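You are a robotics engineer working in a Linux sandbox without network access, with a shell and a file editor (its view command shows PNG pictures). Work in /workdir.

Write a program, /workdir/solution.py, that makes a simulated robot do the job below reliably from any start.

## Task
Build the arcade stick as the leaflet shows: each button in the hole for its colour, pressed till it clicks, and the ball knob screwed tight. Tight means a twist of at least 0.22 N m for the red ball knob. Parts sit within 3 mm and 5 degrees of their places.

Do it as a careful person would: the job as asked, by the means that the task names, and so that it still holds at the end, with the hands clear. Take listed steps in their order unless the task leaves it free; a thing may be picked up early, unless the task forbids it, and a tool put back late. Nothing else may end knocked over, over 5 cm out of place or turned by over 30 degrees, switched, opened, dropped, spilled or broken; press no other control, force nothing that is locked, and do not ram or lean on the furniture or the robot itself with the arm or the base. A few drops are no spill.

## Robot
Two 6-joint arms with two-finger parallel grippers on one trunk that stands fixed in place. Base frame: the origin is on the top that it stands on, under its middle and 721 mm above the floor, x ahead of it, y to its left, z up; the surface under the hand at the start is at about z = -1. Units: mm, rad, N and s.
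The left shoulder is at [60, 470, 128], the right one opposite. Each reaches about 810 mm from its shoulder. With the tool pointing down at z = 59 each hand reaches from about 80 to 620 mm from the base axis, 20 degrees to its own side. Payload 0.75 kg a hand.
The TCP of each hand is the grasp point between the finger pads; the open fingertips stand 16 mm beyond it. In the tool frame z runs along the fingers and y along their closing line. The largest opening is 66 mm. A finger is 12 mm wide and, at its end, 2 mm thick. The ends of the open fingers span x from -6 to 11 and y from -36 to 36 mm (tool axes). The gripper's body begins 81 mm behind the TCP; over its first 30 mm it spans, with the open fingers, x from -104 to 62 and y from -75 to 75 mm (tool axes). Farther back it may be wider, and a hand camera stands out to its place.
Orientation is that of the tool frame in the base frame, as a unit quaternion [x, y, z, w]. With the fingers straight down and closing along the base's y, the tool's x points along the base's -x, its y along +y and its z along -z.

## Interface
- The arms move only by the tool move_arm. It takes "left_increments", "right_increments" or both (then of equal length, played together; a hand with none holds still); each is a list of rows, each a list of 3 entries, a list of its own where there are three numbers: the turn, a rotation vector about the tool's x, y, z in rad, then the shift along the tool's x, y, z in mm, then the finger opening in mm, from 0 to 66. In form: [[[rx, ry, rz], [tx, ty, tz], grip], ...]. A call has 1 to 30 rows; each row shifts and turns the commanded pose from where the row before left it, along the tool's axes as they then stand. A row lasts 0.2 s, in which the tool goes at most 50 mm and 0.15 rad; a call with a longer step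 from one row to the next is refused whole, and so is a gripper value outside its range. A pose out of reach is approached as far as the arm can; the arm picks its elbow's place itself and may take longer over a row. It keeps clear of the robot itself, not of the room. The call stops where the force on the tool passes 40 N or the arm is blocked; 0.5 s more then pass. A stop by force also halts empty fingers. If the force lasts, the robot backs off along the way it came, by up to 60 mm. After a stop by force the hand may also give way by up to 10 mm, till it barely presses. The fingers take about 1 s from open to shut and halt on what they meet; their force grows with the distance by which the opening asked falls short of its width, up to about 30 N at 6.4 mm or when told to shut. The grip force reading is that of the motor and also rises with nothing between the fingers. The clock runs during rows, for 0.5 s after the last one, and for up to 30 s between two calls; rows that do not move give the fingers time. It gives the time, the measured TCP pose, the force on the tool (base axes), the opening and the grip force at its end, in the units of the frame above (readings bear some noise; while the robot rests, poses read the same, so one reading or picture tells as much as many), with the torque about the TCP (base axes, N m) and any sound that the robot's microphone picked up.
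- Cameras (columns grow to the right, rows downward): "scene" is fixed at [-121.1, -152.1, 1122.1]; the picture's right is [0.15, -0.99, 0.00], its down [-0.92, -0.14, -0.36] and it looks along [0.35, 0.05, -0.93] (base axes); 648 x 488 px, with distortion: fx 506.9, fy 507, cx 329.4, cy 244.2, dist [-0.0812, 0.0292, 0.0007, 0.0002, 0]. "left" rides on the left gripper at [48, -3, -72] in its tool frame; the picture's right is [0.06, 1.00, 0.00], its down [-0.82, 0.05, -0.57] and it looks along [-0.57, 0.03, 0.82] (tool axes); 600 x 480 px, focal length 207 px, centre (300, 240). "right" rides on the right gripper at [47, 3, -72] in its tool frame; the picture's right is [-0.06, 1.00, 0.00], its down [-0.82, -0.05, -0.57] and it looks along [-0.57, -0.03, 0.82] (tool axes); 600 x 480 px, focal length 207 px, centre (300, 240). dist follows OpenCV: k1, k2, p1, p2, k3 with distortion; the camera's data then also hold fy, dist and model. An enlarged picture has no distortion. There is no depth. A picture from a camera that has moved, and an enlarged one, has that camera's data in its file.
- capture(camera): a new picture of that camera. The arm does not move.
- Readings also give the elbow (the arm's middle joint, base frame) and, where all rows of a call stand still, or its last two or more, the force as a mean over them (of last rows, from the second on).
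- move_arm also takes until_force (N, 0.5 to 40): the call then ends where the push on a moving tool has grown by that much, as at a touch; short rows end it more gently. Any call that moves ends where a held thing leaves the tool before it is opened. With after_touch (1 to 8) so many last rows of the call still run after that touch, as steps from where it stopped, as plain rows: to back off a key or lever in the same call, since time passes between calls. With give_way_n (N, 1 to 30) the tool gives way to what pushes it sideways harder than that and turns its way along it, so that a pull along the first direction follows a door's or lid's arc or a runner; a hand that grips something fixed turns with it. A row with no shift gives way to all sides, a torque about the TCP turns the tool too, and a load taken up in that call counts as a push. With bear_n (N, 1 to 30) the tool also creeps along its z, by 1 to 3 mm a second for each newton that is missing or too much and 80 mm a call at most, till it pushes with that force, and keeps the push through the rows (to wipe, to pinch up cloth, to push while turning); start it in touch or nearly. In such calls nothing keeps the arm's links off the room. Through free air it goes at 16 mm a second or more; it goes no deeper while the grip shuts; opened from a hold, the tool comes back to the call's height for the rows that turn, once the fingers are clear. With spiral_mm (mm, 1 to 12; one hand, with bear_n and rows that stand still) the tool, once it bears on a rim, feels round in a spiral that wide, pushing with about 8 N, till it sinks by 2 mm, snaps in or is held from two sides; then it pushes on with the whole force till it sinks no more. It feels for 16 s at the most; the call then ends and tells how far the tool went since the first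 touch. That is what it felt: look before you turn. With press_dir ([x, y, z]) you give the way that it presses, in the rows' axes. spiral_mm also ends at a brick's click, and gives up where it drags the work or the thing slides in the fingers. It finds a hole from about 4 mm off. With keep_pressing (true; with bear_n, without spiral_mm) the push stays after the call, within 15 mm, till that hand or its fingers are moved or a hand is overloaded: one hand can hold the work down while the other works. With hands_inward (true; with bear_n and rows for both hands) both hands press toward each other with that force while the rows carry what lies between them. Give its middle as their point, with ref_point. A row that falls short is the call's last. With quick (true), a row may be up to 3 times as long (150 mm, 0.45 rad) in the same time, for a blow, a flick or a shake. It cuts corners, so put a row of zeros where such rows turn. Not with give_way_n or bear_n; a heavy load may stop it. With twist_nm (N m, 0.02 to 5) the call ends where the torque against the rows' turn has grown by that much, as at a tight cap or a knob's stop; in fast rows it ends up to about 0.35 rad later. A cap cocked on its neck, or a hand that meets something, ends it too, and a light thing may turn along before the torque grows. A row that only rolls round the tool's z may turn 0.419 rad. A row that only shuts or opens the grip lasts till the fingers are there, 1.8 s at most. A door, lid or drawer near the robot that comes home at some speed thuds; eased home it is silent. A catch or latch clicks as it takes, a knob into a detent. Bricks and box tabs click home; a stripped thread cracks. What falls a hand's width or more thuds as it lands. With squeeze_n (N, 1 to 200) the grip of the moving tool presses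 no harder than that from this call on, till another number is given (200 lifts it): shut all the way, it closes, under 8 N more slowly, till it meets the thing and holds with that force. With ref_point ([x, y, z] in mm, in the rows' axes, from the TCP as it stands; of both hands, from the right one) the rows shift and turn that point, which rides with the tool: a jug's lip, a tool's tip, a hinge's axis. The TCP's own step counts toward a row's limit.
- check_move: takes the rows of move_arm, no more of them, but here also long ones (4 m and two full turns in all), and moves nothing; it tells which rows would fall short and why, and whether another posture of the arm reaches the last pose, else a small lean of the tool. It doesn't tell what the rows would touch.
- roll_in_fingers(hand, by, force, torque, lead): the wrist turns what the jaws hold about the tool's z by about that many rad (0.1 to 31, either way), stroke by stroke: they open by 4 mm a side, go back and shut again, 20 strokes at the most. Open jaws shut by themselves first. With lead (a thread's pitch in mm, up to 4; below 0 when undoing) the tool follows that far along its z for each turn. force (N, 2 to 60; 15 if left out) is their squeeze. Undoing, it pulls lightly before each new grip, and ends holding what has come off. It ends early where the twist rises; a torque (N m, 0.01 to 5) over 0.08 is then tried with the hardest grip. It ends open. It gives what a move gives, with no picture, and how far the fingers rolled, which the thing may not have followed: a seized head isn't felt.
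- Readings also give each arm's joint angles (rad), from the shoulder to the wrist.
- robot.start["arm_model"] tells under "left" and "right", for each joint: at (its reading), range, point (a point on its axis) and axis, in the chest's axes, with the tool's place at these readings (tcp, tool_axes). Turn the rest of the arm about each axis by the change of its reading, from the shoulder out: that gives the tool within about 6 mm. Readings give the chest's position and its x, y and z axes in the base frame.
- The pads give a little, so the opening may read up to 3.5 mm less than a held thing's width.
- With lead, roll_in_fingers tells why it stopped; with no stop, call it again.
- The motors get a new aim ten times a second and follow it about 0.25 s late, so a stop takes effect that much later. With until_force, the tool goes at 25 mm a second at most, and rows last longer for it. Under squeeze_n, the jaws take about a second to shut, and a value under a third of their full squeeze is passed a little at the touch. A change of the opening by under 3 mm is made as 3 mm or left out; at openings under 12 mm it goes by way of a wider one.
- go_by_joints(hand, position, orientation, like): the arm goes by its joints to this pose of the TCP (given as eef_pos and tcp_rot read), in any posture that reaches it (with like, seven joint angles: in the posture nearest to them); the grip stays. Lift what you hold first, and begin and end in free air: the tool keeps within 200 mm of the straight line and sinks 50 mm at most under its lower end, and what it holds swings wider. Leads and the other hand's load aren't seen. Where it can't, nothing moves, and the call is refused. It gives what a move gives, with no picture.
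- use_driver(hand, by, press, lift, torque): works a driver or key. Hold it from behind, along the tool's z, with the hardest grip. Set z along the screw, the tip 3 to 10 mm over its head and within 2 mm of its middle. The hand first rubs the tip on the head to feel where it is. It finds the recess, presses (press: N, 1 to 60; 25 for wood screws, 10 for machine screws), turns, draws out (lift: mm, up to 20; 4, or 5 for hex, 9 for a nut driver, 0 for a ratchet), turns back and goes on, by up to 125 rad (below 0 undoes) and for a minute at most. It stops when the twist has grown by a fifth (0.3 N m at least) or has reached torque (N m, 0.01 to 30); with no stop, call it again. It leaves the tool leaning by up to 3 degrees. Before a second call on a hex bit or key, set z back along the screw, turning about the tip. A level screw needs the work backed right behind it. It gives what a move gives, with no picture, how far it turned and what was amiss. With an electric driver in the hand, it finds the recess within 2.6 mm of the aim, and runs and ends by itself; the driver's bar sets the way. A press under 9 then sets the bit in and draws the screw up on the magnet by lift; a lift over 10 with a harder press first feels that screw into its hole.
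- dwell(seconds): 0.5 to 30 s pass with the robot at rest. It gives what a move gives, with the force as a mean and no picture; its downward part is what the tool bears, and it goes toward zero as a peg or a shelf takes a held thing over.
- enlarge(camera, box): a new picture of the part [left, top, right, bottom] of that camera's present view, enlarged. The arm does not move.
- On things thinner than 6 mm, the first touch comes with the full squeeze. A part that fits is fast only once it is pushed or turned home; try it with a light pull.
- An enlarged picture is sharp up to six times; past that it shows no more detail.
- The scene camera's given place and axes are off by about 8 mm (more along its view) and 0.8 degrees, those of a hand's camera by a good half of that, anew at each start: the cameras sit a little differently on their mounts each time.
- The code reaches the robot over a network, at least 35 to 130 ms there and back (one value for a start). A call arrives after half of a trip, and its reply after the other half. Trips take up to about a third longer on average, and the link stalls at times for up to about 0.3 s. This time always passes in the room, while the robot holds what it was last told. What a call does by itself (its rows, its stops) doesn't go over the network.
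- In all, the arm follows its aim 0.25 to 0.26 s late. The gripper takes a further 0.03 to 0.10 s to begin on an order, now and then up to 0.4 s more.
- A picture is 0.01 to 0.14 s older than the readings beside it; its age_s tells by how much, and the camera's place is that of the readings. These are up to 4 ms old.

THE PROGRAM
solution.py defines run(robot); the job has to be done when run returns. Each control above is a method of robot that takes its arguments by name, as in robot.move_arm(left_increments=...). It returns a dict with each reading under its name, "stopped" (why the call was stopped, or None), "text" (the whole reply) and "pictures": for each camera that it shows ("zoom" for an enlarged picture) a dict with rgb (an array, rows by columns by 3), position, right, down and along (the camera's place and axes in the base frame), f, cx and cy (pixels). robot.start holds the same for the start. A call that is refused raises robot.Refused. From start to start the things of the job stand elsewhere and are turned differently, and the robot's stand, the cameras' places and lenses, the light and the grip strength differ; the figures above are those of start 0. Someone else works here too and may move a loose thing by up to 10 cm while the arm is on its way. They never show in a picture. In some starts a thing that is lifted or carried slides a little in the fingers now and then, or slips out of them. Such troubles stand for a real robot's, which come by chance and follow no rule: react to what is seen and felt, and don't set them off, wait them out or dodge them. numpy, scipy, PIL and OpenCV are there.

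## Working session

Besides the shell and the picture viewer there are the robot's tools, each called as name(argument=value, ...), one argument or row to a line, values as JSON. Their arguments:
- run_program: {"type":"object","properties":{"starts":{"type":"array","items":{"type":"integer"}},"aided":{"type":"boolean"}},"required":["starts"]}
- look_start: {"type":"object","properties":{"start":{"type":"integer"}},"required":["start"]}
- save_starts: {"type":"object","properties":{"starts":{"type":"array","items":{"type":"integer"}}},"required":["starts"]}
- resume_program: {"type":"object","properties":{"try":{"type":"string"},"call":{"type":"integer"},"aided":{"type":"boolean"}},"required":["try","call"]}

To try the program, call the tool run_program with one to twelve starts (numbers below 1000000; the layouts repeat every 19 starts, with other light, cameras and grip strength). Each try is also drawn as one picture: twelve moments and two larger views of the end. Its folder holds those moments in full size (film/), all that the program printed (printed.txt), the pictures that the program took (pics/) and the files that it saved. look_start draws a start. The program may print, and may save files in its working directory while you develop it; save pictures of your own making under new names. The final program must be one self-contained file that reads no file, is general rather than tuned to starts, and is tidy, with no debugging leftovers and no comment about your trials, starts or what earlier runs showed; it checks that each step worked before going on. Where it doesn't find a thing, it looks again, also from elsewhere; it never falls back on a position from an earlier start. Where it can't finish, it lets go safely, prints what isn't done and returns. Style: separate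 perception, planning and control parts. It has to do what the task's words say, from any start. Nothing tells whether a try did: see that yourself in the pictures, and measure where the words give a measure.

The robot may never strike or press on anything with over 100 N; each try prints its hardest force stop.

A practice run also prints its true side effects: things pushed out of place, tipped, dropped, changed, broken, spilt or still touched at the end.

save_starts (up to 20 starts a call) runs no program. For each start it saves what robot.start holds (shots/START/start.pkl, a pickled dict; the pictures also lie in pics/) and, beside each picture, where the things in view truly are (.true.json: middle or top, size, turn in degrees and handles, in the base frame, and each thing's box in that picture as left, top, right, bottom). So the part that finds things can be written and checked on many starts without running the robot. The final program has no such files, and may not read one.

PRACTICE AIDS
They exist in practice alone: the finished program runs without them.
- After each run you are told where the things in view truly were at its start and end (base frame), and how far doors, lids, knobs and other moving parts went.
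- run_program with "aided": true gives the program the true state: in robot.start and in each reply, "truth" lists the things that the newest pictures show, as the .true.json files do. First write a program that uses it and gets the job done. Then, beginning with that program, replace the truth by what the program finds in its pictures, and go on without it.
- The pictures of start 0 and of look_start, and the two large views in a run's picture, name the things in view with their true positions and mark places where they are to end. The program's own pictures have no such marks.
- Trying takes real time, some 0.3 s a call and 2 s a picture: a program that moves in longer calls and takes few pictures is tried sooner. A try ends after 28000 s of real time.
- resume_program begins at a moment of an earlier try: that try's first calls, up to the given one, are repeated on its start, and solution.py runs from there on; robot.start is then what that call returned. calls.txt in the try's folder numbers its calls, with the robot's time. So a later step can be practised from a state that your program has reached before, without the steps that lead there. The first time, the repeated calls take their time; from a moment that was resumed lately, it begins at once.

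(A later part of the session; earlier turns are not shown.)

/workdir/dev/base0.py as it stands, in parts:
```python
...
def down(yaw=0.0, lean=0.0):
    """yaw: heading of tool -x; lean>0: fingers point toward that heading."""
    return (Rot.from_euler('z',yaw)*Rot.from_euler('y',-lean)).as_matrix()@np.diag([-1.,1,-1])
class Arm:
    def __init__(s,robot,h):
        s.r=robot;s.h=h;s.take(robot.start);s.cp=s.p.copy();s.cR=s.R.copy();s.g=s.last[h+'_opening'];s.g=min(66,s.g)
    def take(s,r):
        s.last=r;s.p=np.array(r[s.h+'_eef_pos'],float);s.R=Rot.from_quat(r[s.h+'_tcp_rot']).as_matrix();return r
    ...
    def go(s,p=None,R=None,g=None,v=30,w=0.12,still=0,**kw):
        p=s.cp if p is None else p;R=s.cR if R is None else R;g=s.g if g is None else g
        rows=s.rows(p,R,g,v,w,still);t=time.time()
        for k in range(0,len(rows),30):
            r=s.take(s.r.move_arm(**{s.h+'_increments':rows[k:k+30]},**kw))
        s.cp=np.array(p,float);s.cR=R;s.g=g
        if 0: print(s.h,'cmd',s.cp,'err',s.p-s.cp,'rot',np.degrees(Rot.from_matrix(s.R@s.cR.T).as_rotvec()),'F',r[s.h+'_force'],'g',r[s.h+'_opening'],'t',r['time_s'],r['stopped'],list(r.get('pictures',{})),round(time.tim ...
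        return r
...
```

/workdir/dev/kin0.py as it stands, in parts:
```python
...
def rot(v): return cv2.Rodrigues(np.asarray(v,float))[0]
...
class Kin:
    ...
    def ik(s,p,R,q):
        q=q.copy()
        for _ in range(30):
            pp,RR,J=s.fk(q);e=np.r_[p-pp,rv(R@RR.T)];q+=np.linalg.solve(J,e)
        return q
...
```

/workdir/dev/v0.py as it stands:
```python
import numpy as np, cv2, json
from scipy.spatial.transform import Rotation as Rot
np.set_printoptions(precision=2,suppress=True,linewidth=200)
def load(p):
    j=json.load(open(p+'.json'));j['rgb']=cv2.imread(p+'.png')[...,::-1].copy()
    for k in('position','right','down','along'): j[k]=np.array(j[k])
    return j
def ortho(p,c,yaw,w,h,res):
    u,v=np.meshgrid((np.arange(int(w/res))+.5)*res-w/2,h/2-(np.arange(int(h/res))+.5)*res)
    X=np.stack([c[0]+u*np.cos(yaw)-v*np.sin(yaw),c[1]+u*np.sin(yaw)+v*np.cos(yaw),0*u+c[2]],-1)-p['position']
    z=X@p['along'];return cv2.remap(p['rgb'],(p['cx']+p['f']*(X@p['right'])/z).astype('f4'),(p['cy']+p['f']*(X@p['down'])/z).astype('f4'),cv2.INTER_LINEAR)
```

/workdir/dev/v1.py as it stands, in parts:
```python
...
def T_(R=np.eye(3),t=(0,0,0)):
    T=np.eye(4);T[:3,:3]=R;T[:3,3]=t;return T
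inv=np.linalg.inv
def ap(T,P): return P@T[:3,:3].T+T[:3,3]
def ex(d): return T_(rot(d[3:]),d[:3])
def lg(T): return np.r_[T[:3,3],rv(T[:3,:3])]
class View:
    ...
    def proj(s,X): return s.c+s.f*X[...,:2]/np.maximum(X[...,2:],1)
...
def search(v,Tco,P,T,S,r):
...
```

View /workdir/dev/t.png

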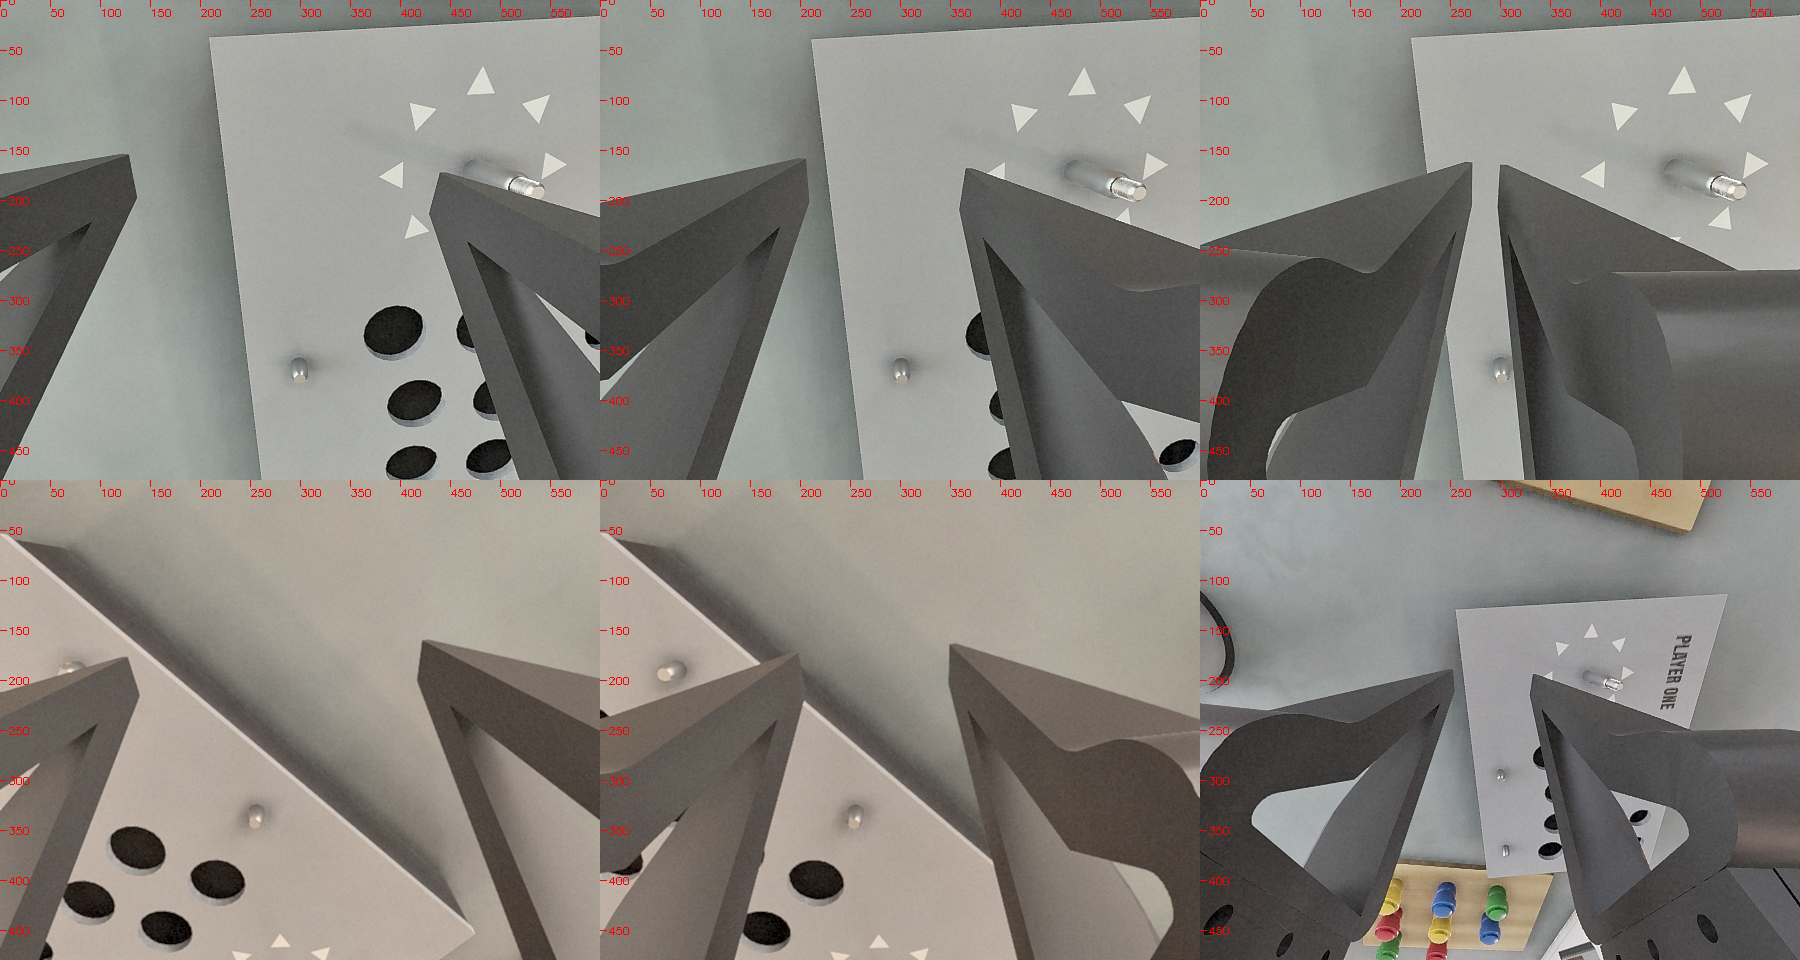

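```bash
cd /workdir/dev; cat > h.py <<'EOF'
from v1 import *
import glob
H0={'left':T_(rot([-0.4898,-0.4608,1.4598]),[47.8,-3.1,-70.35]),'right':T_(rot([-0.47,-0.4977,1.5745]),[48.3,3.76,-72.2])}
HE={(3,'left'):[-1.05,3.3,1.7,1.3,-5.5,.45],(3,'right'):[.9,3.35,-2.3,2,-1,-.5],(0,'left'):[5.72,-3.99,-2.41,-1.83,-9.2,-0.62],(0,'right'):[4.3,-4.7,-3.3,4.5,1.5,1.1]}
sc=np.array([1,1,1,.001,.001,.001])
def verts(x,g,s):
    V=x.reshape(-1,3).copy();V[:,1]=s*(V[:,1]+g/2);return V   # top-far, top-near, A, B, rear
obs={(66,-1):[(128,154),(137,199),(0,174),(3,478)],(66,1):[(440,173),(429,213),(599,216),(520,478)],(34,-1):[(205,159),(209,202),(0,203),(121,478)],(34,1):[(366,168),(359,209),(599,248),(414,478)],(6,-1):[(272,163),(272,205),(0,241),(216,478)],(6,1):[(300,165),(298,206),(540,270),(324,478)]}
x0=np.array([[20,15,-24],[8,1.5,16],[8,0,16],[-4,0,16],[-12,0,-24]],float).ravel()
H=inv(ex(HE[0,'left']*sc))@H0['left']
def f(x):
    o=[]
    for (g,s),p in obs.items():
        X=ap(inv(H),verts(x,g,s));u=X[:,:2]/X[:,2:]*413.2+[299.5,259.5];p=np.array(p,float)
        d=lambda a,b,c:((b-a)[0]*(c-a)[1]-(b-a)[1]*(c-a)[0])/np.linalg.norm(b-a)
        o+=[*(u[2]-p[0]),*(u[3]-p[1]),d(u[0],u[1],p[2]),d(u[3],u[4],p[3])]
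    return np.r_[o,(x[[2,14]]+24)*10,(x[3:6]-x[6:9]-[0,1.5,0])*10]
o=least_squares(f,x0);print(o.x.reshape(-1,3),o.fun.std());x=o.x
def edges(x,g):
    P=[];T=[];S=[]
    for s in(-1,1):
        V=verts(x,g,s)
        for a,b,fr in((0,1,np.linspace(.1,.96,30)),(2,3,np.linspace(.15,.85,12)),(3,4,np.linspace(.05,1.3,30))):
            P+=[V[a]+k*(V[b]-V[a]) for k in fr];T+=[(V[b]-V[a])/np.linalg.norm(V[b]-V[a])]*len(fr);S+=[s]*len(fr)
    return np.array(P),np.array(T),np.array(S)
sets=[]
for st in (3,0,14):
    C=pickle.load(open(f'../runs/006_start{st}/log.pkl','rb'));fs=sorted(glob.glob(f'../runs/006_start{st}/pics/*.png'))[3:];k=0;V=[]
    for n,kw,r in C:
        if n=='move_arm': last=r
        if n in('capture','enlarge'): 
            v=View(load(fs[k][:-4]));v.img=(v.img/128)**2*128/1.3;V.append((v,last[kw['camera']+'_opening']));k+=1
    for h,VV in(('left',V[:10]),('right',V[20:30])):
        T=inv(inv(ex(HE.get((st,h),np.zeros(6))*sc))@H0[h])
        for r in (30,15,8,4):
            M=[(v,edges(x,g),)+search(v,T,*edges(x,g),r) for v,g in VV[::2][:3]]
            o=least_squares(lambda d:np.concatenate([((v.proj(ap(T@ex(d*sc),e[0]))-m)*n).sum(1)[ok] for v,e,m,n,ok in M]),np.zeros(6),loss='cauchy',f_scale=r/8);T=T@ex(o.x*sc)
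        sets.append([st,h,VV,T]);print([g for v,g in VV[::2]])
for r in(3,2):
    M=[[(v,g)+search(v,T,*edges(x,g),r) for v,g in VV] for st,h,VV,T in sets]
    def f(z):
        o=[];xx=z[:15];pri=[]
        E0=edges(xx,0);
        for i,(st,h,VV,T) in enumerate(sets):
            d=z[15+8*i:23+8*i];TT=T@ex(d[:6]*sc)
            o+=[(((v.proj(ap(TT,E0[0]+np.outer(E0[2],[0,g/2+d[7],0])))-m)*n).sum(1)+d[6]*E0[2])[ok] for v,g,m,n,ok in M[i]]
            he=lg(H0[h]@TT)/sc
            pri+=[d[7]*5]
            if (st,h) in HE: pri+=list((he-HE[st,h])*[.1,.1,.03,.02,.02,.005])
        return np.r_[np.concatenate(o),(xx[[2,14]]+24)*10,(xx[3:6]-xx[6:9])[2]*10,pri]
    o=least_squares(f,np.r_[x,np.zeros(8*len(sets))],loss='cauchy',f_scale=.3,x_scale='jac',max_nfev=60);x=o.x[:15]
    for i,s in enumerate(sets): s[3]=s[3]@ex(o.x[15+8*i:21+8*i]*sc)
print(x.reshape(-1,3),np.median(abs(o.fun)))
for i,(st,h,VV,T) in enumerate(sets): print(st,h,lg(H0[h]@T)/sc,o.x[21+8*i:23+8*i],HE.get((st,h)))
EOF
time python3 h.py
```

```text
[[ 16.59  18.44 -24.  ]
 [  8.51   1.48  15.04]
 [  8.53  -0.02  15.04]
 [ -1.55  -0.05  15.42]
 [-15.51   3.68 -24.  ]] 1.0377383625744532
[65.9, 50.0, 34.0, 18.1, 6.1]
[65.9, 50.0, 34.0, 18.1, 6.1]
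[66.0, 50.0, 34.0, 18.0, 6.0]
[66.0, 50.0, 34.0, 18.0, 6.0]
[66.0, 49.9, 34.1, 18.0, 5.9]
[66.0, 49.9, 34.1, 18.0, 5.9]
[[ 17.36  21.59 -24.  ]
 [  9.87   5.4   12.47]
 [175.11   0.21  12.47]
 [ -1.91  -0.1   19.61]
 [-17.5    4.38 -24.  ]] 0.10193479144288335
3 left [-0.49  3.33 -3.22  3.91  2.06 -8.29] [-0.11 -0.05] [-1.05, 3.3, 1.7, 1.3, -5.5, 0.45]
3 right [ 1.63  3.53 -6.48 -0.03  5.92  7.01] [-0.21 -0.05] [0.9, 3.35, -2.3, 2, -1, -0.5]
0 left [ 5.88 -3.88 -7.35  0.04 -1.65  0.53] [-0.12  0.01] [5.72, -3.99, -2.41, -1.83, -9.2, -0.62]
0 right [ 3.87 -4.37 -5.3   0.93  8.75  1.63] [-0.1   0.02] [4.3, -4.7, -3.3, 4.5, 1.5, 1.1]
14 left [ 5.04 -1.04 -8.76 -0.82  4.91 -6.4 ] [-0.2   0.01] None
14 right [-0.95 -1.41  7.34 -6.77  5.57 -4.49] [-0.2   0.03] None
real	0m16.743s
user	0m29.684s
sys	0m0.328s
```

```bash
cd /workdir/dev; python3 - <<'EOF'
s=open('h.py').read()
s=s.replace("o=[];xx=z[:15];pri=[]","o=[];xx=con(z[:15]);pri=list(z[:15]-xx)").replace(";x=o.x[:15]",";x=con(o.x[:15])")
s=s.replace("sets=[]","def con(z):\n    z=z.copy();z[[2,14]]=-24;z[3]=z[6];z[[5,8,11]]=16;return z\nx=con(x)\nsets=[]")
s=s.replace("[.1,.1,.03,.02,.02,.005]","[.1,.1,.003,.02,.02,.005]")
open('h.py','w').write(s)
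EOF
time python3 h.py | tail -11
```

```text
[[ 16.37  19.61 -24.  ]
 [  8.72   1.92  16.  ]
 [  8.72  -0.1   16.  ]
 [ -1.14  -0.18  16.  ]
 [-16.11   3.97 -24.  ]] 0.09532334085737795
3 left [ -0.76   3.31   1.12   5.09 -11.53  -7.67] [-0.17 -0.06] [-1.05, 3.3, 1.7, 1.3, -5.5, 0.45]
3 right [ 1.36  3.53 -2.18 -0.67 -7.72  6.73] [-0.2  -0.05] [0.9, 3.35, -2.3, 2, -1, -0.5]
0 left [  5.61  -3.89  -3.1    0.43 -14.94   0.36] [-0.1   0.01] [5.72, -3.99, -2.41, -1.83, -9.2, -0.62]
0 right [ 3.64 -4.35 -1.04  0.36 -4.73  1.76] [-0.09  0.01] [4.3, -4.7, -3.3, 4.5, 1.5, 1.1]
14 left [ 4.78 -1.04 -4.5  -0.06 -8.39 -6.29] [-0.16  0.02] None
14 right [-1.19 -1.37 11.59 -7.21 -7.71 -4.5 ] [-0.18  0.03] None
real	0m5.475s
user	0m8.704s
sys	0m0.184s
```

```bash
cd /workdir; python3 - <<'EOF'
k=open('dev/kin0.py').read().split("if __name__")[0]
open('solution.py','w').write(open('dev/base0.py').read()+k+'''
rad=np.radians
def main(robot):
    out=open('out.txt','w')
    A={h:Arm(robot,h) for h in ('left','right')}
    K={h:Kin(robot.start['arm_model'][h],np.array([0,0,128.])) for h in A}
    for h in A: A[h].cp,A[h].cR=K[h].p.copy(),K[h].R.copy()
    A['right'].go([220,-300,280],down())
    h='left';a,k=A[h],K[h]
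    def show(tag,r):
        a.take(r);q=np.array(r[h+'_joint angles'])[k.k];qc=k.ik(a.cp,a.cR,q)
        extra={x:y for x,y in r.items() if not x.startswith(('left','right','chest','text','pict','time')) and y}
        print(tag,r['time_s'],a.p,'F',r.get(h+'_mean force',r[h+'_force']),r[h+'_torque'],'lag',((qc-q)*1000).round(),extra,file=out)
    show('go',a.go([250,30,120],down(rad(-60)),g=0))
    for z in list(range(100,20,-5))+[30,40,50,60,70,80,100]:
        r=a.go([250,30,z],still=3);show(f'z{z}',r)
        if r['stopped']: break
    show('until',a.go([250,30,30],v=4,until_force=5))
    show('still',a.go(still=2))
    show('up',a.go(a.cp+[0,0,30]))
    show('down',a.go(a.cp-[0,0,15]))
    for f in (5,15,28):
        show(f'bear{f}',a.go(still=10,bear_n=f))
        show('still',a.go(still=2))
    show('up',a.go(a.cp+[0,0,50]))
    for p in ([250,30,150],[300,100,200],[250,30,150]):
        r=robot.go_by_joints(hand=h,position=p,orientation=Rot.from_matrix(a.cR).as_quat().tolist());a.cp=np.array(p,float);show('joints',r)
        show('still',a.go(still=2))
''')
EOF
```

```text
(no output)
```

run_program(
  starts=[3],
  aided=true,
)

```text
start 3: the program ran to its end; ended at 58 s after 42 calls; force stops 0; side effects: none; picture: runs/007_start3/film.png
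truly, at the start (base frame, mm): arcade stick case middle [285.0, -60.0, 43.0], turned -82.0 degrees; wrist rest middle [327.0, 250.0, 12.0], turned -86.0 degrees; dust washer middle [256.0, 195.0, 13.0], turned -86.0 degrees; shaft sleeve middle [252.0, 249.0, 19.0], turned -86.0 degrees; small white button middle [164.0, 214.0, 21.0], turned -86.0 degrees; small black button middle [157.0, 310.0, 21.0], turned -86.0 degrees; small black button middle [167.0, 166.0, 21.0], turned -86.0 degrees; small white button middle [161.0, 262.0, 21.0], turned -86.0 degrees; large red button middle [358.0, -408.0, 21.0], turned -79.0 degrees; large yellow button middle [255.0, -301.0, 21.0], turned -79.0 degrees; large blue button middle [426.0, -332.0, 21.0], turned -79.0 degrees; large green button middle [278.0, -423.0, 21.0], turned -79.0 degrees; large blue button middle [334.0, -286.0, 21.0], turned -79.0 degrees; large green button middle [414.0, -271.0, 21.0], turned -79.0 degrees; large red button middle [266.0, -362.0, 21.0], turned -79.0 degrees; large yellow button middle [346.0, -347.0, 21.0], turned -79.0 degrees
truly, at the end (base frame, mm): arcade stick case middle [285.0, -60.0, 43.0], turned -82.0 degrees; wrist rest middle [327.0, 250.0, 12.0], turned -86.0 degrees; dust washer middle [256.0, 195.0, 13.0], turned -86.0 degrees; shaft sleeve middle [252.0, 249.0, 19.0], turned -86.0 degrees; small white button middle [164.0, 214.0, 21.0], turned -86.0 degrees; small black button middle [157.0, 310.0, 21.0], turned -86.0 degrees; small black button middle [167.0, 166.0, 21.0], turned -86.0 degrees; small white button middle [161.0, 262.0, 21.0], turned -86.0 degrees; large red button middle [358.0, -408.0, 21.0], turned -79.0 degrees; large yellow button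 middle [255.0, -301.0, 21.0], turned -79.0 degrees; large blue button middle [426.0, -332.0, 21.0], turned -79.0 degrees; large green button middle [278.0, -423.0, 21.0], turned -79.0 degrees; large blue button middle [334.0, -286.0, 21.0], turned -79.0 degrees; large green button middle [414.0, -271.0, 21.0], turned -79.0 degrees; large red button middle [266.0, -362.0, 21.0], turned -79.0 degrees; large yellow button middle [346.0, -347.0, 21.0], turned -79.0 degrees
```

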